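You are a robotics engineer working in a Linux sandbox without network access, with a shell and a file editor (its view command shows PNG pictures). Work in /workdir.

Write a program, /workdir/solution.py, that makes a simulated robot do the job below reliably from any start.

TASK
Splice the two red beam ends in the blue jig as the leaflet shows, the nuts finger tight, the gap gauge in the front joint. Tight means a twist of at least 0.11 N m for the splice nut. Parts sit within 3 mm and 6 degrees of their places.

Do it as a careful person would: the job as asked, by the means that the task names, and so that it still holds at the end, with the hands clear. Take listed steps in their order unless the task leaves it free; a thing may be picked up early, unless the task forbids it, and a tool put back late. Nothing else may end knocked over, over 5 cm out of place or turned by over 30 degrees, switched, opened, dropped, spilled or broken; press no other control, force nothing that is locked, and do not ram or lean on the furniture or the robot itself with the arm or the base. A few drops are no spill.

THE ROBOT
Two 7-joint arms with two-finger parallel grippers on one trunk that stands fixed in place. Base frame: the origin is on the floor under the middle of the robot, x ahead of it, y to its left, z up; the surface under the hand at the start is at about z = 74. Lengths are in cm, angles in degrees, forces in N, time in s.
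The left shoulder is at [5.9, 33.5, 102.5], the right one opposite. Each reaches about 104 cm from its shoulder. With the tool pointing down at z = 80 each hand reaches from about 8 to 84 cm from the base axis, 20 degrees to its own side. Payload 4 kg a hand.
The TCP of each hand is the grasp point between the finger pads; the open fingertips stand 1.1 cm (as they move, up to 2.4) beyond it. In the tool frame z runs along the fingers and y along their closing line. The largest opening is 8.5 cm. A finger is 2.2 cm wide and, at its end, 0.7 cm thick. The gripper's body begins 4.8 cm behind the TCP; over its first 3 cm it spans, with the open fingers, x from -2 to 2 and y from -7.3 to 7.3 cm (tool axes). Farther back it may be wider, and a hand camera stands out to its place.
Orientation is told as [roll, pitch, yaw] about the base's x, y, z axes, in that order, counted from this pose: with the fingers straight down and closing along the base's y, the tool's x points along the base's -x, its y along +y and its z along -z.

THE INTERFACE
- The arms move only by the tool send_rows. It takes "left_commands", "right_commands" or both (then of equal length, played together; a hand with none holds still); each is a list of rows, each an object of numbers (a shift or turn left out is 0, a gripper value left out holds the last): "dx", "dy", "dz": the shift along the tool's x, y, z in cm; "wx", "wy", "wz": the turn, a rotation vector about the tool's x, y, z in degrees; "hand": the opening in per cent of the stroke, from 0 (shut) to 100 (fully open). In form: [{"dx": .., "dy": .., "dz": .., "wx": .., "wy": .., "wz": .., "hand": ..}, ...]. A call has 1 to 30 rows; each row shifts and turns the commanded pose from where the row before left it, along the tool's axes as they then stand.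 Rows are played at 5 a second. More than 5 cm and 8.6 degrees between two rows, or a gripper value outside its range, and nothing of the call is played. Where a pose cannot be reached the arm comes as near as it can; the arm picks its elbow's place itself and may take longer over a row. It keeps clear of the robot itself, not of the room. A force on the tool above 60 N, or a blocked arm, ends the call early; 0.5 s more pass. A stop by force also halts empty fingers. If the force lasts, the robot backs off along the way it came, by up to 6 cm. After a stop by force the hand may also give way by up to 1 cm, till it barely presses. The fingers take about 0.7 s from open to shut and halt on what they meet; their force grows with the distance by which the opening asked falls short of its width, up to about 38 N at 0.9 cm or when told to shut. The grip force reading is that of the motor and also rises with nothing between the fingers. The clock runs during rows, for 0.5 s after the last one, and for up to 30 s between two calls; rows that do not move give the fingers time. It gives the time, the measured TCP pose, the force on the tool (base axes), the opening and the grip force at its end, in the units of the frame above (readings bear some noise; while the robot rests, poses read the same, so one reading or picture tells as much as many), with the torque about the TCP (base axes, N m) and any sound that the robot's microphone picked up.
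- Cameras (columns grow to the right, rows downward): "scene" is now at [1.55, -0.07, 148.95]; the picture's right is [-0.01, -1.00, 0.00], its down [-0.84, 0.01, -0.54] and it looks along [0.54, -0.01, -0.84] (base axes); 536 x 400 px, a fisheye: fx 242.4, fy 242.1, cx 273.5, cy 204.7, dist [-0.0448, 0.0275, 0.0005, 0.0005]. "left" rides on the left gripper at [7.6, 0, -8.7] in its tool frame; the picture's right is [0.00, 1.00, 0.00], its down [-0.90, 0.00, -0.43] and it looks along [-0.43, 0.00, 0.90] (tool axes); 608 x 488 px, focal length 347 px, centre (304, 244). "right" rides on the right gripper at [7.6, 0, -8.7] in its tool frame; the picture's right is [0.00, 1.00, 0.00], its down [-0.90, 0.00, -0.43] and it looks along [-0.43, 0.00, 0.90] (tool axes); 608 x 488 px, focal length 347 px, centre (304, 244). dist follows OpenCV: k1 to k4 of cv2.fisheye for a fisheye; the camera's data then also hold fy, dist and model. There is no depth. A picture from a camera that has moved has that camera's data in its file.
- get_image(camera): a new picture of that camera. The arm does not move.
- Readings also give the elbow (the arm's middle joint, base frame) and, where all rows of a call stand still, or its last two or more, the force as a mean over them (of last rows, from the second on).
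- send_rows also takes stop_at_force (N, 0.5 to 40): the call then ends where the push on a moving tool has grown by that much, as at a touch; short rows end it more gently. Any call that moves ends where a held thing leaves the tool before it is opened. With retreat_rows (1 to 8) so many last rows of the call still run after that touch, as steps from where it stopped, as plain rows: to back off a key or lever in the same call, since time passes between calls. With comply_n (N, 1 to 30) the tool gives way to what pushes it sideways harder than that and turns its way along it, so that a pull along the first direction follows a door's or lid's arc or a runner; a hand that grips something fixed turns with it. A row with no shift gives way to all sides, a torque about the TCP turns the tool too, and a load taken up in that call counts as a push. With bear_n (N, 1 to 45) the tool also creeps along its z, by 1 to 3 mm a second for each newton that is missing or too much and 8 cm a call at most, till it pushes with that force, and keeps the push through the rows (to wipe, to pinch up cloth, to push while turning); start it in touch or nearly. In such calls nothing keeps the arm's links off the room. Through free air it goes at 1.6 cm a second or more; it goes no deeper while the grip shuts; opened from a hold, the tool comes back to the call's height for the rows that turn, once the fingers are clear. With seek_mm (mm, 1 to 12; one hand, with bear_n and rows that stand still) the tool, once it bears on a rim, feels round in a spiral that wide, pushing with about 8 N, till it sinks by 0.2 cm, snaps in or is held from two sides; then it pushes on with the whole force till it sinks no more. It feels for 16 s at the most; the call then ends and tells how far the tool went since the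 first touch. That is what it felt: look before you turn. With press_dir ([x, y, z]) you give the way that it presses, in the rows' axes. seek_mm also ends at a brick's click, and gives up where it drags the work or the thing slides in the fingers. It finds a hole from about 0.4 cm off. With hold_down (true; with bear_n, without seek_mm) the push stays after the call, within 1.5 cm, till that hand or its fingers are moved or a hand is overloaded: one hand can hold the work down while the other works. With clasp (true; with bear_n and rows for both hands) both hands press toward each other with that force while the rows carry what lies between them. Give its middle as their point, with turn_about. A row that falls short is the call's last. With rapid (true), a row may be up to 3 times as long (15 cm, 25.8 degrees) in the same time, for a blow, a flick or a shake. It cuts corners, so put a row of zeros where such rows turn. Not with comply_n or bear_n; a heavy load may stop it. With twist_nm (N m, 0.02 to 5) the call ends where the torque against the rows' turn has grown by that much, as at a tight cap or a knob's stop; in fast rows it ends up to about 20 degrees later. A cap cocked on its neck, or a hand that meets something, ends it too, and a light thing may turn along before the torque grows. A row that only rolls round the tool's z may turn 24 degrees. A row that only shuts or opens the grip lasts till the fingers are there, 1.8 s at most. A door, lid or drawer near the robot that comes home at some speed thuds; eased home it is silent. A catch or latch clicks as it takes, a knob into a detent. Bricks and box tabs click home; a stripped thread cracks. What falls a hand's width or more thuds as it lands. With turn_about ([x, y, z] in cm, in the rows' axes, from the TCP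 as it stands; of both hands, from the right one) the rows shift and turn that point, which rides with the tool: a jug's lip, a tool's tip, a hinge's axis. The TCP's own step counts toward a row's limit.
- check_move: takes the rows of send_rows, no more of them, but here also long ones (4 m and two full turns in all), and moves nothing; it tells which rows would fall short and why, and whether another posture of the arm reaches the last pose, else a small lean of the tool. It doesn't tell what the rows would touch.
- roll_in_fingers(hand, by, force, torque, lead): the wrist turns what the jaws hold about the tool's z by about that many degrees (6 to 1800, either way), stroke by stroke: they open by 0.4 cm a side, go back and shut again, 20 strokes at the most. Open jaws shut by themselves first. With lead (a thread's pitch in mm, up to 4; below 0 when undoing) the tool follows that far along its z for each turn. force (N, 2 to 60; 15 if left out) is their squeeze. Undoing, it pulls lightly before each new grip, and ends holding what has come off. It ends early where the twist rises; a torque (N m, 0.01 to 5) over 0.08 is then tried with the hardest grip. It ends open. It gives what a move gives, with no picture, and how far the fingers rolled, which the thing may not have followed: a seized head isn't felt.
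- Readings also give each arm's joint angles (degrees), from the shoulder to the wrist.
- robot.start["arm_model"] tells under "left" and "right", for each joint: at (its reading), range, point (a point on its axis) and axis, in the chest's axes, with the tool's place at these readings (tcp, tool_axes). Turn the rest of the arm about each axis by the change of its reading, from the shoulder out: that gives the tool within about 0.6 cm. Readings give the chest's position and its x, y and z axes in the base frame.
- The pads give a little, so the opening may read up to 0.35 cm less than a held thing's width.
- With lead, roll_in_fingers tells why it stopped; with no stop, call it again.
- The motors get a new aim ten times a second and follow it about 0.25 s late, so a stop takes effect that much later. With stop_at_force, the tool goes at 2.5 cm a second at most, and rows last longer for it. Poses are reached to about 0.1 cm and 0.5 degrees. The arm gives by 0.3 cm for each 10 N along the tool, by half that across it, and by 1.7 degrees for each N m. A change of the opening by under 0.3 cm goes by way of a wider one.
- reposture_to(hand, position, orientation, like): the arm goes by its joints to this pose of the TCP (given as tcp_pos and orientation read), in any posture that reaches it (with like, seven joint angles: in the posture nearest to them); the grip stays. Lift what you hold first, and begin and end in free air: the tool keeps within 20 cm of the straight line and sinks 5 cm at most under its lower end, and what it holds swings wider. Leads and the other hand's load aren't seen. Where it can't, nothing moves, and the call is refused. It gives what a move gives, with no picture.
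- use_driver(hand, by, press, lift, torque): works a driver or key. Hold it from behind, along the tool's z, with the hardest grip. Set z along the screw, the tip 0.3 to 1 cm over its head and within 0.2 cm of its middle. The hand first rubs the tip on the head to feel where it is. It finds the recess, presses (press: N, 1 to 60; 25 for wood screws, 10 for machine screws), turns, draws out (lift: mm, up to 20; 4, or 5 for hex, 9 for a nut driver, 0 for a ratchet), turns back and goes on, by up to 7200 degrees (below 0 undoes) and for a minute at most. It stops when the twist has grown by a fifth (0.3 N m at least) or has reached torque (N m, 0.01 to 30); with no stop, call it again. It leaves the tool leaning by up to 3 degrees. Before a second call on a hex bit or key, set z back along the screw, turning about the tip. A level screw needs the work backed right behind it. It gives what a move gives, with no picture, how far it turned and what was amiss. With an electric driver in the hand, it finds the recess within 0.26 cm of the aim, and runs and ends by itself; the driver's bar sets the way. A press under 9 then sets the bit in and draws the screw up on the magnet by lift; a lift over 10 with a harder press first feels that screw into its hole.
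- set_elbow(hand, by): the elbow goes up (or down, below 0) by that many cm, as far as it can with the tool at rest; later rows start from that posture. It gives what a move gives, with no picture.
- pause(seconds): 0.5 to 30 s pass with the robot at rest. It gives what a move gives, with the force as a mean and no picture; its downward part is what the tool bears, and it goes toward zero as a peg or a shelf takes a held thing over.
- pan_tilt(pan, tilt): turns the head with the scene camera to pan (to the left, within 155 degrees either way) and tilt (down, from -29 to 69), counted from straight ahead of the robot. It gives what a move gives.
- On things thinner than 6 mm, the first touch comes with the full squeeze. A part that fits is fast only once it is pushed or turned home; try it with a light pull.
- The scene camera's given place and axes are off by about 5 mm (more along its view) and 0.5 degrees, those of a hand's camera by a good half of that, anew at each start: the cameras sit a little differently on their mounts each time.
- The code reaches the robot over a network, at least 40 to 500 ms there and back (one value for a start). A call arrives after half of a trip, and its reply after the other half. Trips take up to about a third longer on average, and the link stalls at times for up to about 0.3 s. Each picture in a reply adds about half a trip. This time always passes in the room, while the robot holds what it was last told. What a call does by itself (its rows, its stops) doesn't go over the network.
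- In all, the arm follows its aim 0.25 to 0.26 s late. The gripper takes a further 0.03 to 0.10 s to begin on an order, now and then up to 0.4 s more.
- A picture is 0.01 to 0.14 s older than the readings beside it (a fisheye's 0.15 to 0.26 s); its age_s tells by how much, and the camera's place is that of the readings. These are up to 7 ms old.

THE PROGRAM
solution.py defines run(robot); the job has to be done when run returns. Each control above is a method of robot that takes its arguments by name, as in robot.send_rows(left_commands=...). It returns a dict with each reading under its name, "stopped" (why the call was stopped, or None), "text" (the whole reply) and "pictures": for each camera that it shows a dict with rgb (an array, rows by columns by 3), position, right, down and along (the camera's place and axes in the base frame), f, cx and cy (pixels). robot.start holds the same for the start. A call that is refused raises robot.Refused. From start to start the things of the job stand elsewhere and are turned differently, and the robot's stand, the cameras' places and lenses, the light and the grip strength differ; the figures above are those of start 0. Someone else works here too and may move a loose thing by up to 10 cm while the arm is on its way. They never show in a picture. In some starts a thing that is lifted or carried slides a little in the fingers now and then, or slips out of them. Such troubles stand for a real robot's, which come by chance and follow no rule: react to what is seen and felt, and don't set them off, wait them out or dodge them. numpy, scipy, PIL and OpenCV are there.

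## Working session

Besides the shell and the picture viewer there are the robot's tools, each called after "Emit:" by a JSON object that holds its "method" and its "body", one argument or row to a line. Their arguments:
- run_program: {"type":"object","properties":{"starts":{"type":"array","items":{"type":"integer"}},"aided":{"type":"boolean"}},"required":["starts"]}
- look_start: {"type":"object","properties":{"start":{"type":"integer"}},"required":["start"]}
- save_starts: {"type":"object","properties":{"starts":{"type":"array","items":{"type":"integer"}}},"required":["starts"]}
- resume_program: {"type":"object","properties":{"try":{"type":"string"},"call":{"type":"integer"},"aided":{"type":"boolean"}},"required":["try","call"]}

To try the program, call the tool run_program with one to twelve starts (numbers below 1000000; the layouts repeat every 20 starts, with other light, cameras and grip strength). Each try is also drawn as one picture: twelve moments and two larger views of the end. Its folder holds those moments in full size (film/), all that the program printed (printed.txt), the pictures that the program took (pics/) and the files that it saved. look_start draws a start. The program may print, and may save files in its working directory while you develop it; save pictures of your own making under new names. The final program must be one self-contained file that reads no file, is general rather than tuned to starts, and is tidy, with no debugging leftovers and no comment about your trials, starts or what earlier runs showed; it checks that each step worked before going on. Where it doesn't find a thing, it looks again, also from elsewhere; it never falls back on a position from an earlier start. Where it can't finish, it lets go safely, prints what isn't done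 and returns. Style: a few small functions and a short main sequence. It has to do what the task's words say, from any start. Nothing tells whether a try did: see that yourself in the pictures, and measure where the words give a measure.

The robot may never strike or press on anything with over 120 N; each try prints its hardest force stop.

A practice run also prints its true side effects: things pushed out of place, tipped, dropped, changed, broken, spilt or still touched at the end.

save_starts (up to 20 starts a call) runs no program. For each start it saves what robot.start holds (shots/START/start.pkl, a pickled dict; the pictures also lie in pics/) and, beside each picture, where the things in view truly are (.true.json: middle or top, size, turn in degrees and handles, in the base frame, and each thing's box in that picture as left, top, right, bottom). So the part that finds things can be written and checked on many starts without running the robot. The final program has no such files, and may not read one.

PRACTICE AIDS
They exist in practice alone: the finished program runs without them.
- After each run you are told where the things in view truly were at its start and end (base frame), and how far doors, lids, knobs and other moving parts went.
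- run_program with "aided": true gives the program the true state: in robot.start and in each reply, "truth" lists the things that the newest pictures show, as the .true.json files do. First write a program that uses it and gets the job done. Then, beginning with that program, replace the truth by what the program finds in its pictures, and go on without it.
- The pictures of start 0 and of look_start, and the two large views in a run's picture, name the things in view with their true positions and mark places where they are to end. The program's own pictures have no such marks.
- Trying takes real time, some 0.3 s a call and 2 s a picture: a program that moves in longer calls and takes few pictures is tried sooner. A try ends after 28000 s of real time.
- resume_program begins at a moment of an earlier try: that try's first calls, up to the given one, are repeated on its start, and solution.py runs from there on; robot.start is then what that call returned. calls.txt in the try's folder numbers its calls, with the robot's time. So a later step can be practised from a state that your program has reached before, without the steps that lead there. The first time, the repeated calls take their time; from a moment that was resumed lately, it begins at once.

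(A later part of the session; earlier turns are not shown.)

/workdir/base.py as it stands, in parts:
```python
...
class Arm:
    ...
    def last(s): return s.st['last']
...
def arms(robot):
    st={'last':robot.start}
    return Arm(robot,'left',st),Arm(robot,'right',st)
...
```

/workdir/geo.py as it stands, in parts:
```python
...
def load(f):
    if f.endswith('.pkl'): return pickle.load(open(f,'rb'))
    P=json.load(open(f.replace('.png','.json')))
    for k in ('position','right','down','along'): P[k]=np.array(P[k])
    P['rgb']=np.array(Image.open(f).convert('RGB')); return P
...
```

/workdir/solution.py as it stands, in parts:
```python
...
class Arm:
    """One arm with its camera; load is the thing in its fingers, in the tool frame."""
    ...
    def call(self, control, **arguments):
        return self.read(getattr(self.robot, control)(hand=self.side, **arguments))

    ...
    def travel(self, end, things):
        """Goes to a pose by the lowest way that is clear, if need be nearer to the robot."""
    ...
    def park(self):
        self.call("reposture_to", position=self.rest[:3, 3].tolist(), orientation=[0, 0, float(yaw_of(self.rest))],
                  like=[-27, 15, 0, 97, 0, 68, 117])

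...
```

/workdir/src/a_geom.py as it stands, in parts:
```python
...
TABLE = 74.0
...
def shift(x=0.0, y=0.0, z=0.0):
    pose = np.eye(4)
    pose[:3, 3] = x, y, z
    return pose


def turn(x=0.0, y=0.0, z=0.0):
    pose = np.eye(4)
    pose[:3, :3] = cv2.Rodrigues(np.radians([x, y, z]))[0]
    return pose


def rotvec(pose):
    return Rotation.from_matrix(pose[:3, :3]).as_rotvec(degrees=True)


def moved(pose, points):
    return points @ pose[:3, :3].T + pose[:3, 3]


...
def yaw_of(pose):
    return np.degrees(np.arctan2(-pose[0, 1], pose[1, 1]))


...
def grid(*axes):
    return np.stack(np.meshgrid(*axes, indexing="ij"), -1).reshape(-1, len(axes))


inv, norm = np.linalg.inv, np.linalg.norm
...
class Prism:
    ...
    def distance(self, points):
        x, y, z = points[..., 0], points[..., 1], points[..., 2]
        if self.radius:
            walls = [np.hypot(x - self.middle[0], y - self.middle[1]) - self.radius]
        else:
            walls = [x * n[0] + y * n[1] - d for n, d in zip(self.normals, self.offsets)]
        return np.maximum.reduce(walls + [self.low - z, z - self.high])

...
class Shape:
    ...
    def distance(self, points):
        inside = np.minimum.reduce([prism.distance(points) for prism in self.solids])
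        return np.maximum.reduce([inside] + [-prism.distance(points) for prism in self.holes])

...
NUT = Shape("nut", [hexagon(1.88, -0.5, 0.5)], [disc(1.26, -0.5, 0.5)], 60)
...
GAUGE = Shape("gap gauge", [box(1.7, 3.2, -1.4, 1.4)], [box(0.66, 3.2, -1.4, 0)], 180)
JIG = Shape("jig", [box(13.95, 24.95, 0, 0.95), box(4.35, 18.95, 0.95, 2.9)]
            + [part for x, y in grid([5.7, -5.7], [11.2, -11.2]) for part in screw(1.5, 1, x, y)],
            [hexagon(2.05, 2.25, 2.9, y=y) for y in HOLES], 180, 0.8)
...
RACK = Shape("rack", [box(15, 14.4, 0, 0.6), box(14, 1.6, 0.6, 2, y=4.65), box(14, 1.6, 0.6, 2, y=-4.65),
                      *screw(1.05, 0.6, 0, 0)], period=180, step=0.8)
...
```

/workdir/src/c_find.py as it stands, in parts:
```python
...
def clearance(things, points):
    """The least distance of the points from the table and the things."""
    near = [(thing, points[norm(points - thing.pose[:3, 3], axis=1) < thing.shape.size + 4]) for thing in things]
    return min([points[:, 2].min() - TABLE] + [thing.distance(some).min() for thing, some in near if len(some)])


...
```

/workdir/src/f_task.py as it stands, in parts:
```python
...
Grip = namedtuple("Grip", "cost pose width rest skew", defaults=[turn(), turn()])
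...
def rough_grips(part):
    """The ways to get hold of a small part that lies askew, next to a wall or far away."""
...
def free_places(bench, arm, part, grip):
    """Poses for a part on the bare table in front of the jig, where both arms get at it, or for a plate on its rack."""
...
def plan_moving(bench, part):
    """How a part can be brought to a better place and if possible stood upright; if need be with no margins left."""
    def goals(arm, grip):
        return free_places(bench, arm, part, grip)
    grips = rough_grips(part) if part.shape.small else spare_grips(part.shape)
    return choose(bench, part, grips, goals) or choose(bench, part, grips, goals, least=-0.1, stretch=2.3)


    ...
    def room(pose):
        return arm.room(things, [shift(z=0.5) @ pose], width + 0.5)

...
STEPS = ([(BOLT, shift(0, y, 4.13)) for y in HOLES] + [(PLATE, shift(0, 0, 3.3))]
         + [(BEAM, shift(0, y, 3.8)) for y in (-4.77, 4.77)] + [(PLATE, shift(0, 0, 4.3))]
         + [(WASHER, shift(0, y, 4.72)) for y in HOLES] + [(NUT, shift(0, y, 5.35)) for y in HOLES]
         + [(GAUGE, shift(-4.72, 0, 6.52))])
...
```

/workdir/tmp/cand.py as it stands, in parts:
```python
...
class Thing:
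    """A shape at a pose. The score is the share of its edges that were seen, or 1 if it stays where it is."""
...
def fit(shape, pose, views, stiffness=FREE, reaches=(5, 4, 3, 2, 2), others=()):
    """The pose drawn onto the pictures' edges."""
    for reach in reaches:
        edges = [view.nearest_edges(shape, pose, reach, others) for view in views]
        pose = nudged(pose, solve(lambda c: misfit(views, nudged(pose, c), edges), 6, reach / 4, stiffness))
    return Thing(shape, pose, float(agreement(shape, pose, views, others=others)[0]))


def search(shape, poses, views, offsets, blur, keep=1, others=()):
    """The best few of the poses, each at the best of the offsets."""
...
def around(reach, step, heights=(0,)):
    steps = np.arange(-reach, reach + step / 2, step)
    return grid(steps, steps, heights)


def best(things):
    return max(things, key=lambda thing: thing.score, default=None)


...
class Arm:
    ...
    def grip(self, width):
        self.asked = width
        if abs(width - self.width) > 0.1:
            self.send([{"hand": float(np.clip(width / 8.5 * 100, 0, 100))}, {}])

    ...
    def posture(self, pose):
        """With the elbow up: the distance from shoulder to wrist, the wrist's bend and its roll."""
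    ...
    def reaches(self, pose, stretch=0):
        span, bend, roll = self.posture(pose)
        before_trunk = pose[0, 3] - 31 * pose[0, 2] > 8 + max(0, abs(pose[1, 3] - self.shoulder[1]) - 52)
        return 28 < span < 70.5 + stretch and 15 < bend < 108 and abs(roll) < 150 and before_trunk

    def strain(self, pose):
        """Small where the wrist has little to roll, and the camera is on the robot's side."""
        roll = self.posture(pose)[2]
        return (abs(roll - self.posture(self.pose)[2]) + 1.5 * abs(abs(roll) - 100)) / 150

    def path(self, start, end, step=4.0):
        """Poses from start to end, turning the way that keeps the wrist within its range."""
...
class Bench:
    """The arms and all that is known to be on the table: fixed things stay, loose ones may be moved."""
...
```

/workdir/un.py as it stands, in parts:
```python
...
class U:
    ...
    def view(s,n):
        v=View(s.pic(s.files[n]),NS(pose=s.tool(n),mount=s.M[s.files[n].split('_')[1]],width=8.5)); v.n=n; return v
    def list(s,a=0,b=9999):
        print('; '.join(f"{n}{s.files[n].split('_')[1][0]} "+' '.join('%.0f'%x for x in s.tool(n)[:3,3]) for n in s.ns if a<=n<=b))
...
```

View /workdir/tmp/b.png

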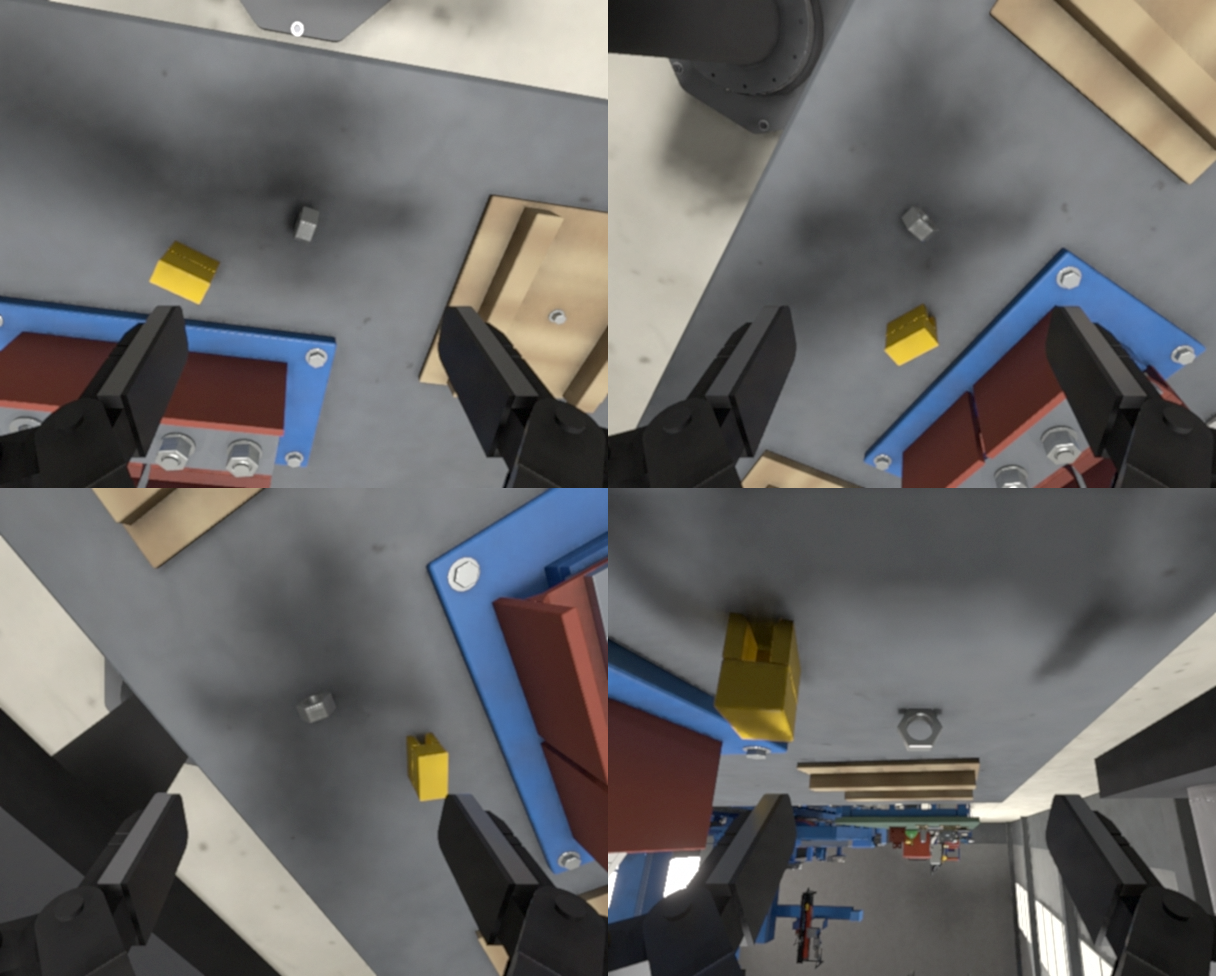

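```bash
cd /workdir; cat un.py; export OMP_NUM_THREADS=1; cat > tmp/d1.py <<'E'
from un import *
import pickle,glob,types
u=U('032_126')
np.set_printoptions(precision=2,suppress=True,linewidth=160)
st=pickle.load(open('shots/6/start.pkl','rb'))
rob=types.SimpleNamespace(start=st,Refused=KeyError)
b=Bench(rob); arm=b.arms[1]; b.arm=arm; b.jig=u.jig
print('jig',u.jig[:3,3],yaw_of(u.jig),arm.shoulder, st['arm_model']['right']['range'])
tools={n:u.view(n).pose@inv(arm.mount) for n in u.ns[-6:]}
for n,t in tools.items(): print(n,t[:3,3],t[:3,2],np.array(arm.posture(t)))
tool=tools[u.ns[-1]]@shift(z=5)
views=[u.view(n) for n in u.ns[-4:]]
c=moved(tool,np.array([0,0,1.7])); print(c)
cands=[shift(c[0],c[1],TABLE+.95)@turn(z=a)@turn(y=90)@turn(z=k) for a in range(0,360,15) for k in (0,30)]
nut=best(fit(NUT,p,views) for p in search(NUT,cands,views,around(1,0.1),1.3,3))
print(nut.pose,nut.score)
b.fixed=[Thing(JIG,u.jig)]+[Thing(s,u.jig@p) for s,p in STEPS[:-2]]
b.loose=[nut,Thing(GAUGE,shift(43.4,-3,75.4),.9)]
plan=plan_moving(b,nut)
g=nut.pose@plan.grip.pose
print(plan.arm.side,g,tool,plan.goal)
a=shift(z=5)@g; e=shift(z=5)@plan.goal@plan.grip.pose
for p in [a]+arm.path(a,e,3): print(p[:3,3],p[:3,2],np.array(arm.posture(p)),arm.reaches(p))
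pickle.dump((tools,tool,a,e),open('tmp/d1.pkl','wb'))
E
PYTHONPATH=. python tmp/d1.py
```

```text
# offline views from an unaided run's pics
from t14 import *
import json,os
M0=shift(7.6,0,-8.7)@turn(y=-25.5)@turn(z=90)
class U:
    def __init__(s,run):
        s.R='runs/'+run.replace('_','_start')+'/pics/'
        s.files={int(f.split('_')[0]):f[:-4] for f in os.listdir(s.R) if f.endswith('png') and 'scene' not in f and not f.startswith('000')}
        s.ns=sorted(s.files); c=f'tmp/un_{run}.pkl'
        if os.path.exists(c): s.M,s.jig=pickle.load(open(c,'rb')); return
        rough=spot_jig(s.pic(sorted(f[:-4] for f in os.listdir(s.R) if f.endswith('scene.png'))[1])); s.M=dict(left=M0,right=M0)
        for side,ns in (('left',s.ns[:6]),('right',s.ns[6:12])):
            views=[s.view(n) for n in ns if side in s.files[n]]
            guess = search(JIG, [rough @ turn(z=yaw) for yaw in range(-8, 9, 2)], views, around(5, 0.4), 3)[0]
            s.M[side], jig = fit_mount(views, M0, fit(JIG, guess, views, LEVEL, (8, 6, 5)).pose)
        s.jig=jig.pose; pickle.dump((s.M,s.jig),open(c,'wb'))
    def pic(s,f):
        P=json.load(open(s.R+f+'.json')); P['rgb']=np.array(Image.open(s.R+f+'.png').convert('RGB')); return P
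    def tool(s,n): return camera_pose(json.load(open(s.R+s.files[n]+'.json')))@inv(M0)
    def view(s,n):
        v=View(s.pic(s.files[n]),NS(pose=s.tool(n),mount=s.M[s.files[n].split('_')[1]],width=8.5)); v.n=n; return v
    def list(s,a=0,b=9999):
        print('; '.join(f"{n}{s.files[n].split('_')[1][0]} "+' '.join('%.0f'%x for x in s.tool(n)[:3,3]) for n in s.ns if a<=n<=b))
    def crops(s,ns,spot,things=(),r=50,sc=4,cols=4):
        ims=[]
        for n in ns:
            v=s.view(n); x,y=v.project(np.array(spot,float)); ims.append(draw(v,things,sc,gamma=.8).crop((int(x-r)*sc,int(y-r)*sc,int(x+r)*sc,int(y+r)*sc)))
        mont(ims,'tmp/a.png',cols)
def say(T): print(' | '.join(f'{t.shape.name[:4]}{t.score*100:.0f} '+' '.join('%.1f'%x for x in t.pose[:3,3])+f' t{tilt_of(t.pose):.0f}' for t in T))Traceback (most recent call last):
  File "/workdir/tmp/d1.py", line 1, in <module>
    from un import *
  File "/workdir/un.py", line 2, in <module>
    from t14 import *
  File "/workdir/t14.py", line 1, in <module>
    from show import *
  File "/workdir/show.py", line 2, in <module>
    from off import *
  File "/workdir/off.py", line 3, in <module>
    try: exec(open(f'src/{f}.py').read())
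         ~~~~^^^^^^^^^^^^^^^^^^^^^^^^^^^^
  File "<string>", line 9, in <module>
ModuleNotFoundError: No module named 'cv2'
```

```bash
cd /workdir && export OMP_NUM_THREADS=1; python - < tmp/d1.py
```

```text
jig [54.91 -4.97 74.  ] -0.019861364579601807 [  5.55 -33.34 102.48] [[-175.0, 175.0], [-126.0, 126.0], [-175.0, 175.0], [2.0, 145.0], [-175.0, 175.0], [-117.0, 117.0], [-175.0, 175.0]]
1081 [ 45.15 -46.55  81.12] [ 0. -0. -1.] [42.71 35.56 64.53]
1090 [38.65  4.78 81.2 ] [ 0.01  0.01 -1.  ] [ 51.18  45.27 -32.71]
1100 [38.97  3.77 85.48] [-0.01 -0.   -1.  ] [  52.12   52.19 -141.1 ]
1103 [38.69  3.87 85.49] [-0.  0. -1.] [ 51.74  51.25 -76.03]
1106 [38.62  4.22 85.45] [ 0.  0. -1.] [ 51.81  51.05 -10.09]
1110 [38.94 -0.73 79.66] [ 0.11  0.73 -0.67] [31.68 46.37  3.22]
[39.67  4.16 75.14]
[[-0.48 -0.87  0.14 39.28]
 [ 0.06  0.13  0.99  3.89]
 [-0.88  0.48 -0.01 74.94]
 [ 0.    0.    0.    1.  ]] 0.40995408940678735
right [[ 0.12  0.99 -0.08 39.47]
 [ 0.8  -0.14 -0.58  5.24]
 [-0.59 -0.   -0.81 76.81]
 [ 0.    0.    0.    1.  ]] [[-0.1  -0.99  0.11 39.49]
 [-0.67  0.14  0.73  2.92]
 [-0.74 -0.   -0.67 76.29]
 [ 0.    0.    0.    1.  ]] [[ 0.87  0.5   0.   41.41]
 [-0.5   0.87  0.    4.03]
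 [ 0.    0.    1.   74.5 ]
 [ 0.    0.    0.    1.  ]]
[39.47  5.24 81.81] [-0.08 -0.58 -0.81] [ 67.51  99.69 -22.84] True
[39.51  5.25 81.77] [-0.06 -0.59 -0.81] [ 67.36  99.14 -17.07] True
[39.54  5.26 81.74] [-0.04 -0.59 -0.8 ] [ 67.21  98.62 -11.29] True
[39.58  5.28 81.7 ] [-0.02 -0.6  -0.8 ] [67.07 98.12 -5.5 ] True
[39.61  5.29 81.67] [-0.01 -0.6  -0.8 ] [66.92 97.65  0.3 ] True
[39.65  5.31 81.63] [ 0.01 -0.61 -0.79] [66.78 97.19  6.12] True
[39.68  5.32 81.6 ] [ 0.03 -0.62 -0.79] [66.64 96.76 11.95] True
[39.71  5.34 81.57] [ 0.05 -0.62 -0.78] [66.51 96.36 17.79] True
[39.75  5.35 81.53] [ 0.07 -0.63 -0.78] [66.37 95.98 23.63] True
[39.78  5.37 81.5 ] [ 0.09 -0.63 -0.77] [66.24 95.62 29.49] True
[39.82  5.38 81.46] [ 0.11 -0.64 -0.76] [66.12 95.28 35.35] True
[39.85  5.39 81.43] [ 0.13 -0.64 -0.76] [65.99 94.97 41.23] True
[39.89  5.41 81.39] [ 0.15 -0.64 -0.75] [65.87 94.69 47.11] True
[39.92  5.42 81.36] [ 0.17 -0.65 -0.74] [65.75 94.43 52.99] True
[39.95  5.44 81.32] [ 0.19 -0.65 -0.73] [65.64 94.19 58.88] True
[39.99  5.45 81.29] [ 0.2  -0.66 -0.73] [65.53 93.98 64.78] True
[40.02  5.47 81.25] [ 0.22 -0.66 -0.72] [65.42 93.79 70.68] True
[40.06  5.48 81.22] [ 0.24 -0.66 -0.71] [65.32 93.63 76.58] True
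[40.09  5.49 81.18] [ 0.26 -0.67 -0.7 ] [65.22 93.5  82.48] True
[40.13  5.51 81.15] [ 0.28 -0.67 -0.69] [65.12 93.38 88.39] True
[40.16  5.52 81.11] [ 0.29 -0.68 -0.68] [65.03 93.3  94.29] True
[40.19  5.54 81.08] [ 0.31 -0.68 -0.67] [ 64.94  93.23 100.2 ] True
[40.23  5.55 81.04] [ 0.33 -0.68 -0.65] [ 64.86  93.19 106.11] True
[40.26  5.57 81.01] [ 0.34 -0.68 -0.64] [ 64.78  93.18 112.01] True
[40.3   5.58 80.97] [ 0.36 -0.69 -0.63] [ 64.7   93.19 117.91] True
[40.33  5.6  80.94] [ 0.38 -0.69 -0.62] [ 64.63  93.22 123.81] True
[40.37  5.61 80.91] [ 0.39 -0.69 -0.61] [ 64.56  93.28 129.71] True
[40.4   5.62 80.87] [ 0.41 -0.69 -0.59] [ 64.5   93.36 135.6 ] True
[40.43  5.64 80.84] [ 0.42 -0.7  -0.58] [ 64.45  93.47 141.48] True
```

```bash
cd /workdir && export OMP_NUM_THREADS=1; sed -i '/^plan=plan_moving/,$d' tmp/d1.py; cat >> tmp/d1.py <<'E'
b.fixed.append(Thing(RACK,shift(40,23,74)))
grip=Grip(0,inv(nut.pose)@tool,1.9)
goals=[g for _,g in zip(range(4),free_places(b,arm,nut,grip))]
a=shift(z=5)@tool
es=[shift(z=5)@g@grip.pose for g in goals]
for e in es: print('goal',e[:3,3],e[:3,2],np.array(arm.posture(e)))
for e in es[:2]:
  print()
  for p in [a]+arm.path(a,e,3): print(p[:3,3],p[:3,2],np.array(arm.posture(p)),arm.reaches(p))
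pickle.dump((tools,tool,a,es),open('tmp/d1.pkl','wb'))
E
python - < tmp/d1.py | tail -75
```

```text
jig [54.91 -4.97 74.  ] -0.019861364579601807 [  5.55 -33.34 102.48] [[-175.0, 175.0], [-126.0, 126.0], [-175.0, 175.0], [2.0, 145.0], [-175.0, 175.0], [-117.0, 117.0], [-175.0, 175.0]]
1081 [ 45.15 -46.55  81.12] [ 0. -0. -1.] [42.71 35.56 64.53]
1090 [38.65  4.78 81.2 ] [ 0.01  0.01 -1.  ] [ 51.18  45.27 -32.71]
1100 [38.97  3.77 85.48] [-0.01 -0.   -1.  ] [  52.12   52.19 -141.1 ]
1103 [38.69  3.87 85.49] [-0.  0. -1.] [ 51.74  51.25 -76.03]
1106 [38.62  4.22 85.45] [ 0.  0. -1.] [ 51.81  51.05 -10.09]
1110 [38.94 -0.73 79.66] [ 0.11  0.73 -0.67] [31.68 46.37  3.22]
[39.67  4.16 75.14]
[[-0.48 -0.87  0.14 39.28]
 [ 0.06  0.13  0.99  3.89]
 [-0.88  0.48 -0.01 74.94]
 [ 0.    0.    0.    1.  ]] 0.40995408940678735
```

```bash
cd /workdir && export OMP_NUM_THREADS=1; sed -i 's/^grip=Grip(0,inv(nut.pose)@tool,1.9)/nut.pose=nut.pose@turn(x=180); grip=Grip(0,inv(nut.pose)@tool,1.9)/' tmp/d1.py; python - < tmp/d1.py | tail -n +13
```

```text
(no output)
```

```bash
cd /workdir && export OMP_NUM_THREADS=1; sed -i '/^goals=/,$d' tmp/d1.py; cat >> tmp/d1.py <<'E'
b.fixed.pop()
for flip in (0,180):
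  nut.pose=nut.pose@turn(x=flip)
  grip=Grip(0,inv(nut.pose)@tool,1.9)
  print(grip.pose)
  goals=[g for _,g in zip(range(4),free_places(b,arm,nut,grip))]
  print(len(goals))
  gs=sorted(rough_grips(nut),key=lambda g:norm(rotvec(inv(tool)@nut.pose@g.pose))+10*norm((nut.pose@g.pose-tool)[:3,3]))
  g=gs[0]; print(g.cost,norm(rotvec(inv(tool)@nut.pose@g.pose)),(nut.pose@g.pose-tool)[:3,3],g.rest[:3,2])
  goals=[x for _,x in zip(range(4),free_places(b,arm,nut,g))]
  a=shift(z=5)@tool
  if g.cost<50 and goals:
    es=[shift(z=5)@x@g.pose for x in goals]
    for e in es: print('goal',e[:3,3],e[:3,2],np.array(arm.posture(e)))
    for e in es[:1]:
      for p in [a]+arm.path(a,e,3): print(p[:3,3],p[:3,2],np.array(arm.posture(p)),arm.reaches(p))
    pickle.dump((tools,tool,a,es),open('tmp/d1.pkl','wb'))
E
python - < tmp/d1.py | tail -n +13
```

```text
[[ 0.65  0.48  0.58 -1.34]
 [ 0.36 -0.88  0.32 -0.34]
 [ 0.67 -0.   -0.75  0.95]
 [ 0.    0.    0.    1.  ]]
0
18.05327228292665 0.4717940207109811 [-0.36 -0.09  0.16] [0. 0. 1.]
[[ 0.65  0.48  0.58 -1.34]
 [-0.36  0.88 -0.32  0.34]
 [-0.67  0.    0.75 -0.95]
 [ 0.    0.    0.    1.  ]]
0
73.05327228292693 0.47179402071098914 [-0.36 -0.09  0.16] [ 0.14  0.99 -0.01]
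```

```bash
cd /workdir && export OMP_NUM_THREADS=1; sed -i '/^for flip/,$d' tmp/d1.py; cat >> tmp/d1.py <<'E'
b.loose[1]=Thing(GAUGE,shift(43.4,-3,75.4)@turn(z=-20),.9)
g=min(rough_grips(nut),key=lambda g:norm(rotvec(inv(tool)@nut.pose@g.pose))+10*norm((nut.pose@g.pose-tool)[:3,3]))
arm.pose=tools[u.ns[-2]]
things=b.things(but=nut)
foot=NUT.foot(g.rest)
spots = sorted(b.jig[:3, 3] + grid([-11, -13.5, -16], range(-12, 13, 3), [foot]), key=lambda spot:abs(spot[1]) / 30 - min([NUT.size + 4] + [thing.distance(spot) for thing in things]))
for s in spots[:3]:
  print(s)
  for an in range(0,360,30):
    goal=shift(*s)@turn(z=an); t=goal@g.pose
    print(an,t[:3,2],np.array(arm.posture(t)),arm.reaches(t),'%.2f %.2f'%(clearance(things, moved(shift(z=1)@goal, NUT.points)),arm.room(things,[shift(z=1)@t],3.1)),'%.2f'%arm.strain(t))
print(len(list(free_places(b,arm,nut,g))))
E
python - < tmp/d1.py | tail -n +13
```

```text
[38.91  4.03 74.5 ]
0 [ 0.58  0.32 -0.75] [  30.51   43.48 -177.99] False 1.00 0.11 1.90
30 [ 0.34  0.56 -0.75] [ 28.97  46.65 177.62] False 1.00 0.11 2.03
60 [ 0.02  0.66 -0.75] [  36.45   38.37 -168.45] False 1.00 0.11 1.74
90 [-0.32  0.58 -0.75] [  47.61   49.65 -146.11] True 1.00 0.11 1.37
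120 [-0.56  0.34 -0.75] [  58.34   71.24 -143.25] True 1.00 -0.83 1.32
150 [-0.66  0.02 -0.75] [  66.59   93.15 -150.97] False 1.00 -0.76 1.45
180 [-0.58 -0.32 -0.75] [  71.29  111.   -166.18] False 1.00 0.11 1.70
210 [-0.34 -0.56 -0.75] [ 71.93 114.39 172.4 ] False 1.00 0.11 1.94
240 [-0.02 -0.66 -0.75] [ 68.44  99.33 154.84] False 1.00 0.11 1.65
270 [ 0.32 -0.58 -0.75] [ 61.2   78.15 144.78] True 1.00 0.11 1.48
300 [ 0.56 -0.34 -0.75] [ 51.08  55.89 143.58] True 1.00 0.11 1.46
330 [ 0.66 -0.02 -0.75] [ 39.74  39.6  159.67] False 1.00 0.11 1.73
[41.41  7.03 74.5 ]
0 [ 0.58  0.32 -0.75] [ 34.32  37.73 176.16] False 1.00 0.11 2.00
30 [ 0.34  0.56 -0.75] [  32.8    39.73 -179.2 ] False 1.00 0.11 1.92
60 [ 0.02  0.66 -0.75] [  40.     36.43 -159.56] False 1.00 0.11 1.59
90 [-0.32  0.58 -0.75] [  51.09   51.58 -139.66] True 1.00 -0.19 1.26
120 [-0.56  0.34 -0.75] [  61.93   75.67 -138.55] True 1.00 -0.99 1.24
150 [-0.66  0.02 -0.75] [  70.33  101.9  -146.38] True 1.00 0.10 1.37
180 [-0.58 -0.32 -0.75] [  75.15  127.18 -162.25] False 1.00 -0.93 1.64
210 [-0.34 -0.56 -0.75] [ 75.83 128.25 170.72] False 1.00 0.11 1.91
240 [-0.02 -0.66 -0.75] [ 72.29 111.43 149.9 ] False 1.00 0.11 1.57
270 [ 0.32 -0.58 -0.75] [ 64.93  83.77 140.33] True 1.00 0.11 1.41
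300 [ 0.56 -0.34 -0.75] [ 54.68  58.82 137.86] True 1.00 0.11 1.36
330 [ 0.66 -0.02 -0.75] [ 43.34  39.3  150.86] False 1.00 0.11 1.58
[38.91  7.03 74.5 ]
0 [ 0.58  0.32 -0.75] [ 33.18  39.46 177.76] False 1.00 0.11 2.03
30 [ 0.34  0.56 -0.75] [ 30.98  42.94 179.43] False 1.00 0.11 2.06
60 [ 0.02  0.66 -0.75] [  37.81   37.05 -165.33] False 1.00 0.11 1.69
90 [-0.32  0.58 -0.75] [  48.83   49.31 -143.07] True 1.00 0.11 1.32
120 [-0.56  0.34 -0.75] [  59.73   72.07 -140.27] True 1.00 -0.83 1.27
150 [-0.66  0.02 -0.75] [  68.29   96.18 -147.71] True 1.00 -0.04 1.39
180 [-0.58 -0.32 -0.75] [  73.34  122.5  -161.8 ] False 1.00 0.11 1.63
210 [-0.34 -0.56 -0.75] [ 74.29 128.34 172.63] False 1.00 0.11 1.94
240 [-0.02 -0.66 -0.75] [ 71.06 107.11 153.36] False 1.00 0.11 1.62
270 [ 0.32 -0.58 -0.75] [ 63.99  83.01 142.73] True 1.00 0.11 1.45
300 [ 0.56 -0.34 -0.75] [ 53.95  59.16 139.99] True 1.00 0.11 1.40
330 [ 0.66 -0.02 -0.75] [ 42.61  40.18 152.77] False 1.00 0.11 1.61
0
```

```bash
cd /workdir && export OMP_NUM_THREADS=1; sed -i '/^for s in spots/,$d' tmp/d1.py; cat >> tmp/d1.py <<'E'
a=shift(z=5)@tool
es=[shift(z=5)@shift(*spots[k])@turn(z=an)@g.pose for k,an in ((2,90),(1,300),(1,285))]
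for e in es[:2]:
  print()
  for p in ([a]+arm.path(a,e,3))[::2]+[e]: print(p[:3,3],p[:3,2],np.array(arm.posture(p)),arm.reaches(p))
pickle.dump((tools,tool,a,es),open('tmp/d1.pkl','wb'))
E
python - < tmp/d1.py | tail -n +13; cat build.py
```

```text
[39.49  2.92 81.29] [ 0.11  0.73 -0.67] [33.46 43.42 10.37] True
[39.49  3.05 81.26] [ 0.09  0.72 -0.68] [34.14 42.38  3.76] True
[39.5   3.18 81.22] [ 0.07  0.72 -0.69] [34.83 41.51 -2.75] True
[39.51  3.32 81.19] [ 0.05  0.71 -0.7 ] [35.53 40.81 -9.18] True
[39.51  3.45 81.16] [ 0.03  0.71 -0.71] [ 36.23  40.29 -15.56] True
[39.52  3.59 81.12] [ 0.01  0.7  -0.71] [ 36.94  39.94 -21.92] True
[39.53  3.72 81.09] [-0.01  0.69 -0.72] [ 37.66  39.76 -28.29] True
[39.53  3.85 81.06] [-0.03  0.69 -0.73] [ 38.38  39.75 -34.68] True
[39.54  3.99 81.02] [-0.05  0.68 -0.73] [ 39.1   39.89 -41.14] True
[39.55  4.12 80.99] [-0.07  0.67 -0.73] [ 39.83  40.19 -47.69] True
[39.55  4.25 80.96] [-0.09  0.67 -0.74] [ 40.56  40.64 -54.34] True
[39.56  4.39 80.92] [-0.11  0.66 -0.74] [ 41.3   41.22 -61.12] True
[39.57  4.52 80.89] [-0.13  0.65 -0.75] [ 42.04  41.92 -68.04] True
[39.57  4.65 80.86] [-0.15  0.65 -0.75] [ 42.78  42.74 -75.1 ] True
[39.58  4.79 80.82] [-0.17  0.64 -0.75] [ 43.52  43.66 -82.31] True
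[39.59  4.92 80.79] [-0.19  0.63 -0.75] [ 44.26  44.68 -89.67] True
[39.6   5.05 80.76] [-0.21  0.62 -0.75] [ 45.    45.78 -97.18] True
[39.6   5.19 80.72] [-0.24  0.61 -0.75] [  45.74   46.96 -104.83] True
[39.61  5.32 80.69] [-0.26  0.61 -0.75] [  46.49   48.21 -112.63] True
[39.62  5.45 80.66] [-0.28  0.6  -0.75] [  47.23   49.51 -120.56] True
[39.62  5.59 80.62] [-0.3   0.59 -0.75] [  47.97   50.88 -128.61] True
[39.63  5.72 80.59] [-0.32  0.58 -0.75] [  48.71   52.29 -136.78] True
[39.63  5.72 80.59] [-0.32  0.58 -0.75] [  48.71   52.29 -136.78] True

[39.49  2.92 81.29] [ 0.11  0.73 -0.67] [33.46 43.42 10.37] True
[39.51  3.09 81.27] [ 0.13  0.7  -0.7 ] [33.47 40.12 20.87] True
[39.53  3.26 81.24] [ 0.14  0.67 -0.73] [33.56 36.71 31.34] True
[39.55  3.42 81.22] [ 0.16  0.64 -0.75] [33.72 33.2  41.75] True
[39.58  3.59 81.19] [ 0.18  0.61 -0.78] [33.94 29.61 52.09] True
[39.6   3.76 81.17] [ 0.19  0.57 -0.8 ] [34.24 25.94 62.29] True
[39.62  3.93 81.15] [ 0.21  0.54 -0.82] [34.61 22.2  72.29] True
[39.64  4.1  81.12] [ 0.23  0.5  -0.83] [35.04 18.4  81.97] True
[39.67  4.27 81.1 ] [ 0.25  0.47 -0.85] [35.53 14.58 91.09] False
[39.69  4.44 81.07] [ 0.26  0.43 -0.86] [36.09 10.75 99.05] False
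[39.71  4.61 81.05] [ 0.28  0.39 -0.88] [ 36.7    6.94 104.05] False
[39.73  4.77 81.03] [ 0.3   0.35 -0.89] [37.36  3.35 96.44] False
[39.75  4.94 81.  ] [ 0.32  0.31 -0.9 ] [38.08  2.16 20.  ] False
[39.78  5.11 80.98] [ 0.33  0.28 -0.9 ] [38.84  5.31 -8.47] False
[39.8   5.28 80.95] [ 0.35  0.24 -0.91] [39.64  9.03 -6.68] False
[39.82  5.45 80.93] [ 0.37  0.2  -0.91] [40.48 12.79  0.13] False
[39.84  5.62 80.91] [ 0.38  0.16 -0.91] [41.36 16.55  8.51] True
[39.87  5.79 80.88] [ 0.4   0.12 -0.91] [42.27 20.29 17.57] True
[39.89  5.95 80.86] [ 0.42  0.08 -0.91] [43.21 23.99 26.95] True
[39.91  6.12 80.83] [ 0.43  0.04 -0.9 ] [44.17 27.65 36.52] True
[39.93  6.29 80.81] [ 0.45 -0.   -0.89] [45.16 31.28 46.18] True
[39.96  6.46 80.78] [ 0.46 -0.04 -0.89] [46.16 34.87 55.9 ] True
[39.98  6.63 80.76] [ 0.48 -0.08 -0.88] [47.18 38.41 65.64] True
[40.    6.8  80.74] [ 0.49 -0.12 -0.86] [48.22 41.92 75.39] True
[40.02  6.97 80.71] [ 0.5  -0.16 -0.85] [49.26 45.39 85.13] True
[40.05  7.14 80.69] [ 0.52 -0.2  -0.83] [50.32 48.83 94.86] True
[40.07  7.3  80.66] [ 0.53 -0.24 -0.81] [ 51.38  52.23 104.57] True
[40.09  7.47 80.64] [ 0.54 -0.27 -0.79] [ 52.45  55.6  114.26] True
[40.11  7.64 80.62] [ 0.55 -0.31 -0.77] [ 53.51  58.94 123.91] True
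[40.14  7.81 80.59] [ 0.56 -0.34 -0.75] [ 54.58  62.25 133.53] True
[40.14  7.81 80.59] [ 0.56 -0.34 -0.75] [ 54.58  62.25 133.53] True
import sys,glob,ast,re
src=''.join(open(f).read() for f in sorted(glob.glob('/workdir/src/*.py')))
if sys.argv[1]!='final':
    rest=[a for a in sys.argv[2:] if not a.endswith('.py')]
    src+=open('/workdir/dev.py').read()+f'\nLAST={int(sys.argv[1])}\nRESUME={tuple(rest)!r}\n'
    src+=''.join(open(a).read() for a in sys.argv[2:] if a.endswith('.py'))
else:
    drop=set()
    for n in ast.walk(ast.parse(src)):
        if isinstance(n,ast.Expr) and isinstance(n.value,ast.Call) and getattr(n.value.func,'id','') in ('log','keep','save'): drop|=set(range(n.lineno,n.end_lineno+1))
    src=''.join(l for i,l in enumerate(src.splitlines(True),1) if i not in drop)
compile(src,'s','exec'); open('/workdir/solution.py','w').write(src); print(src.count('\n'),'lines')
```

```bash
cd /workdir && export OMP_NUM_THREADS=1; python - <<'E'
from un import *
tools,tool,a,es=pickle.load(open('tmp/d1.pkl','rb'))
seq=[tools[n] for n in sorted(tools)[1:]]+[tool,a]
open('tmp/h_data.py','w').write('\nSEQ=np.array(%r)\nES=np.array(%r)\n'%(np.array(seq).tolist(),np.array(es).tolist()))
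E
cat > tmp/h_run.py <<'E'

def run(robot):
    bench=Bench(robot); arm=bench.arms[1]; last={}
    old=Arm.read
    def read(self,reply):
        last['r']=reply; return old(self,reply)
    Arm.read=read
    def show(tag):
        r=last['r']; print(tag,r['right_joint angles'],r['right_elbow'],r['right_tcp_pos'],r['right_orientation'],r['stopped'])
    def attempt(tag,f):
        try: f(); show(tag+' ok'); return True
        except bench.mishaps as t: show(f'{tag} FAIL {t}'); return False
    def ortho(p):
        q=p.copy(); q[:3,:3]=Rotation.from_matrix(p[:3,:3]).as_matrix(); return shift(z=UP)@q
    for a in bench.arms: a.park()
    show('parked')
    LIKE=[-27, 15, 0, 97, 0, 68, 117]
    for UP,k in ((5,1),(5,2),(5,0)):
        print('=====',UP,k)
        for i,p in enumerate(list(SEQ[:-2])+[SEQ[-1]]): attempt(f'seq{i}',lambda: arm.travel(ortho(p),[]))
        print('min bend',min(arm.posture(p)[1] for p in arm.path(arm.pose,ortho(ES[k]),3)))
        if not attempt('carry',lambda: arm.travel(ortho(ES[k]),[])):
            print(last['r']['text'][:700])
            for j in (0,2,1): attempt('again',lambda: arm.travel(ortho(ES[j]),[]))
        attempt('rest',lambda: arm.travel(arm.rest,[]))
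        if attempt('park',arm.park): continue
        attempt('elbow',lambda: arm.call('set_elbow',by=20))
        if attempt('park',arm.park): continue
        for pos,yaw in (([52,-45,105],-90),([52,-45,105],0),([60,-40,112],-45),([45,-35,112],-45)):
            if attempt(f'rep {pos} {yaw}',lambda: arm.call('reposture_to',position=pos,orientation=[0,0,yaw],like=LIKE)): break
        if not attempt('park',arm.park): break
    raise SystemError('test harness ends here')
E
cat old/final_D.py tmp/h_data.py tmp/h_run.py > solution.py
```

```text
(no output)
```

Emit:
{"method": "run_program", "body": {
  "starts": [126],
  "aided": true
}}

```text
start 126: the program crashed; ended at 131 s after 30 calls; force stops 0; side effects: none; picture: runs/033_start126/film.png
truly, at the start (base frame, cm): splice bolt middle [40.0, -10.4, 75.9], turned 115.0 degrees; splice washer middle [43.8, -26.0, 75.7], turned -90.0 degrees; splice bolt middle [36.3, -34.8, 75.9], turned 110.0 degrees; splice washer middle [43.8, -31.0, 75.7], turned -90.0 degrees; splice bolt middle [66.6, -33.9, 75.9], turned -84.0 degrees; splice washer middle [48.6, -38.4, 74.9], turned -85.0 degrees; splice bolt middle [46.0, -9.8, 75.9], turned 175.0 degrees; splice washer middle [43.8, -41.0, 75.7], turned -90.0 degrees; cover plate middle [39.0, 22.0, 76.3], turned -90.0 degrees; beam end middle [60.8, 35.0, 76.7], turned -162.0 degrees; cover plate middle [48.0, 22.0, 76.3], turned -90.0 degrees; beam end middle [59.7, 15.7, 76.7], turned -117.0 degrees; gap gauge middle [43.4, -3.0, 75.4], turned -112.0 degrees; splice nut middle [44.4, -19.6, 74.5], turned 25.0 degrees; splice nut middle [51.3, -26.1, 75.3], turned -92.0 degrees; splice nut middle [53.0, -33.4, 75.3], turned -46.0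 degrees
truly, at the end (base frame, cm): splice bolt middle [40.0, -10.4, 75.9], turned 115.0 degrees; splice washer middle [48.6, -38.4, 74.9], turned -85.0 degrees; splice bolt middle [46.0, -9.8, 75.9], turned 175.0 degrees; splice washer middle [43.8, -41.0, 75.7], turned -90.0 degrees; cover plate middle [39.0, 22.0, 76.3], turned -90.0 degrees; beam end middle [60.8, 35.0, 76.7], turned -162.0 degrees; cover plate middle [48.0, 22.0, 76.3], turned -90.0 degrees; beam end middle [59.7, 15.7, 76.7], turned -117.0 degrees; gap gauge middle [43.4, -3.0, 75.4], turned -112.0 degrees; splice nut middle [44.8, -46.0, 75.0], turned -83.0 degrees
1, 116.9] [31.17, -23.36, 134.93] [38.91, 3.62, 90.49] [0.0, 0.5, 8.7] None
seq2 ok [31.6, 35.4, -26.8, 88.8, 17.4, 60.0, 61.4] [26.99, -20.88, 137.1] [38.66, 3.86, 90.5] [0.0, 0.2, -55.7] None
seq3 ok [42.2, 33.2, -10.1, 88.8, 6.4, 58.5, 4.7] [23.05, -18.05, 137.7] [38.62, 4.24, 90.53] [0.0, 0.2, -121.3] None
seq4 ok [-6.6, 42.3, -33.9, 131.3, -115.8, 22.7, 0.0] [33.73, -36.93, 133.84] [39.05, -0.7, 84.65] [-0.4, -47.5, 82.0] None
seq5 ok [-2.2, 40.8, -36.2, 128.0, -117.8, 19.6, -4.4] [33.0, -34.58, 134.61] [39.33, 2.96, 86.24] [-0.3, -47.7, 82.0] None
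min bend 10.06931398810427
carry ok [55.5, 58.0, -30.1, 71.0, -122.8, -90.7, 36.5] [26.52, -4.23, 125.12] [40.48, 8.1, 85.66] [0.0, 41.2, 133.4] None
rest FAIL the arm fell short [-50.3, 71.6, -124.9, 109.7, -113.7, -117.4, 175.2] [30.09, -64.64, 116.32] [41.72, -40.45, 98.89] [7.6, -2.6, -116.4] None
park ok [-29.9, 15.2, -2.5, 93.7, 0.7, 71.2, 117.5] [15.04, -39.01, 142.97] [41.99, -51.99, 101.99] [0.0, 0.0, -89.7] None
===== 5 0
seq0 ok [40.3, 37.6, -13.6, 90.4, 10.2, 53.0, 24.3] [25.91, -16.78, 135.85] [38.96, 4.87, 86.22] [0.0, 0.3, -98.4] None
seq1 ok [22.9, 39.6, -42.2, 87.7, 28.1, 63.9, 117.3] [30.81, -23.52, 135.45] [38.98, 3.65, 90.57] [0.0, 0.4, 8.5] None
seq2 ok [32.4, 35.2, -25.7, 88.8, 16.9, 59.8, 61.5] [26.58, -20.56, 136.97] [38.67, 3.85, 90.45] [0.1, 0.0, -56.0] None
seq3 ok [42.9, 33.3, -9.2, 88.5, 6.0, 58.7, 5.3] [23.17, -17.83, 137.62] [38.67, 4.29, 90.47] [0.1, 0.0, -120.9] None
seq4 ok [-27.4, 70.4, -76.0, 131.4, -61.1, -25.0, -45.4] [40.61, -52.06, 117.33] [38.91, -0.74, 84.61] [-0.5, -47.7, 81.7] None
seq5 ok [-21.8, 67.5, -76.9, 127.3, -65.7, -24.5, -45.4] [41.28, -48.17, 119.22] [39.42, 2.9, 86.36] [-0.5, -47.7, 82.3] None
min bend 39.188677967570285
carry ok [-7.3, 59.6, -58.2, 97.3, 8.9, 38.9, 80.5] [41.55, -38.27, 124.34] [39.7, 5.72, 85.43] [-0.3, 41.6, -61.8] None
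rest ok [-63.9, 22.6, -51.2, 92.0, 18.1, 74.4, 99.9] [12.38, -47.58, 141.29] [42.13, -51.96, 102.22] [-0.1, 0.0, -89.9] None
park ok [-28.3, 15.1, -0.6, 93.7, 0.3, 71.1, 117.7] [15.53, -38.8, 143.28] [41.99, -51.99, 102.03] [0.0, -0.2, -90.0] None
Traceback (most recent call last):
  File "solution.py", line 1379, in run
    raise SystemError('test harness ends here')
SystemError: test harness ends here
```

```bash
cd /workdir && cp old/final_D.py solution.py; cat $(ls -d runs/* | tail -1)/printed.txt | cut -c1-260
```

```text
parked [-26.4, 15.2, 2.1, 93.5, -0.6, 71.4, 118.5] [15.68, -38.55, 143.06] [42.05, -52.06, 102.01] [-0.2, 0.1, -90.1] None
===== 5 1
seq0 ok [41.3, 37.2, -12.6, 91.3, 9.7, 52.1, 24.8] [25.37, -16.66, 136.14] [38.57, 4.87, 86.08] [0.3, 0.4, -97.9] None
seq1 ok [22.8, 39.7, -42.6, 88.1, 28.6, 63.8, 116.7] [30.67, -23.39, 135.21] [38.88, 3.7, 90.48] [0.0, 0.3, 8.5] None
seq2 ok [32.0, 35.5, -26.2, 88.4, 17.1, 60.3, 61.5] [26.82, -20.65, 136.59] [38.8, 3.88, 90.5] [-0.1, 0.1, -56.0] None
seq3 ok [42.7, 33.1, -9.6, 88.8, 6.3, 58.6, 4.8] [23.29, -17.92, 138.03] [38.55, 4.21, 90.52] [0.2, 0.0, -121.2] None
seq4 ok [-6.4, 42.2, -33.8, 131.6, -116.6, 23.0, 0.6] [33.63, -37.0, 134.01] [38.96, -0.69, 84.67] [-0.5, -47.6, 82.0] None
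seq5 ok [-3.2, 41.1, -37.3, 127.7, -116.7, 18.7, -5.4] [33.54, -35.2, 134.59] [39.45, 2.91, 86.34] [0.2, -47.6, 81.6] None
min bend 5.235080719406929
carry ok [61.5, 50.1, -18.5, 85.0, -123.4, -74.4, 42.8] [21.69, -5.03, 129.45] [40.21, 7.85, 85.6] [-0.2, 41.6, 148.5] None
rest FAIL the arm fell short [-50.3, 73.2, -127.1, 111.3, -113.1, -117.4, 175.6] [30.27, -64.75, 115.2] [41.63, -40.01, 98.58] [8.2, -0.8, -114.3] None
park ok [-28.9, 15.2, -1.0, 93.6, 0.1, 71.3, 117.9] [15.43, -38.79, 143.14] [42.04, -52.03, 102.0] [0.0, 0.2, -90.0] None
===== 5 2
seq0 ok [41.3, 37.6, -12.7, 91.0, 10.2, 52.3, 24.0] [25.65, -16.52, 135.84] [38.68, 4.87, 85.92] [0.4, 0.0, -98.3] None
seq1 ok [22.4, 40.0, -43.2, 87.9, 28.9, 64.1, 116.9] [31.17, -23.36, 134.93] [38.91, 3.62, 90.49] [0.0, 0.5, 8.7] None
seq2 ok [31.6, 35.4, -26.8, 88.8, 17.4, 60.0, 61.4] [26.99, -20.88, 137.1] [38.66, 3.86, 90.5] [0.0, 0.2, -55.7] None
seq3 ok [42.2, 33.2, -10.1, 88.8, 6.4, 58.5, 4.7] [23.05, -18.05, 137.7] [38.62, 4.24, 90.53] [0.0, 0.2, -121.3] None
seq4 ok [-6.6, 42.3, -33.9, 131.3, -115.8, 22.7, 0.0] [33.73, -36.93, 133.84] [39.05, -0.7, 84.65] [-0.4, -47.5, 82.0] None
seq5 ok [-2.2, 40.8, -36.2, 128.0, -117.8, 19.6, -4.4] [33.0, -34.58, 134.61] [39.33, 2.96, 86.24] [-0.3, -47.7, 82.0] None
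min bend 10.06931398810427
carry ok [55.5, 58.0, -30.1, 71.0, -122.8, -90.7, 36.5] [26.52, -4.23, 125.12] [40.48, 8.1, 85.66] [0.0, 41.2, 133.4] None
rest FAIL the arm fell short [-50.3, 71.6, -124.9, 109.7, -113.7, -117.4, 175.2] [30.09, -64.64, 116.32] [41.72, -40.45, 98.89] [7.6, -2.6, -116.4] None
park ok [-29.9, 15.2, -2.5, 93.7, 0.7, 71.2, 117.5] [15.04, -39.01, 142.97] [41.99, -51.99, 101.99] [0.0, 0.0, -89.7] None
===== 5 0
seq0 ok [40.3, 37.6, -13.6, 90.4, 10.2, 53.0, 24.3] [25.91, -16.78, 135.85] [38.96, 4.87, 86.22] [0.0, 0.3, -98.4] None
seq1 ok [22.9, 39.6, -42.2, 87.7, 28.1, 63.9, 117.3] [30.81, -23.52, 135.45] [38.98, 3.65, 90.57] [0.0, 0.4, 8.5] None
seq2 ok [32.4, 35.2, -25.7, 88.8, 16.9, 59.8, 61.5] [26.58, -20.56, 136.97] [38.67, 3.85, 90.45] [0.1, 0.0, -56.0] None
seq3 ok [42.9, 33.3, -9.2, 88.5, 6.0, 58.7, 5.3] [23.17, -17.83, 137.62] [38.67, 4.29, 90.47] [0.1, 0.0, -120.9] None
seq4 ok [-27.4, 70.4, -76.0, 131.4, -61.1, -25.0, -45.4] [40.61, -52.06, 117.33] [38.91, -0.74, 84.61] [-0.5, -47.7, 81.7] None
seq5 ok [-21.8, 67.5, -76.9, 127.3, -65.7, -24.5, -45.4] [41.28, -48.17, 119.22] [39.42, 2.9, 86.36] [-0.5, -47.7, 82.3] None
min bend 39.188677967570285
carry ok [-7.3, 59.6, -58.2, 97.3, 8.9, 38.9, 80.5] [41.55, -38.27, 124.34] [39.7, 5.72, 85.43] [-0.3, 41.6, -61.8] None
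rest ok [-63.9, 22.6, -51.2, 92.0, 18.1, 74.4, 99.9] [12.38, -47.58, 141.29] [42.13, -51.96, 102.22] [-0.1, 0.0, -89.9] None
park ok [-28.3, 15.1, -0.6, 93.7, 0.3, 71.1, 117.7] [15.53, -38.8, 143.28] [41.99, -51.99, 102.03] [0.0, -0.2, -90.0] None
Traceback (most recent call last):
  File "solution.py", line 1379, in run
    raise SystemError('test harness ends here')
SystemError: test harness ends here
```

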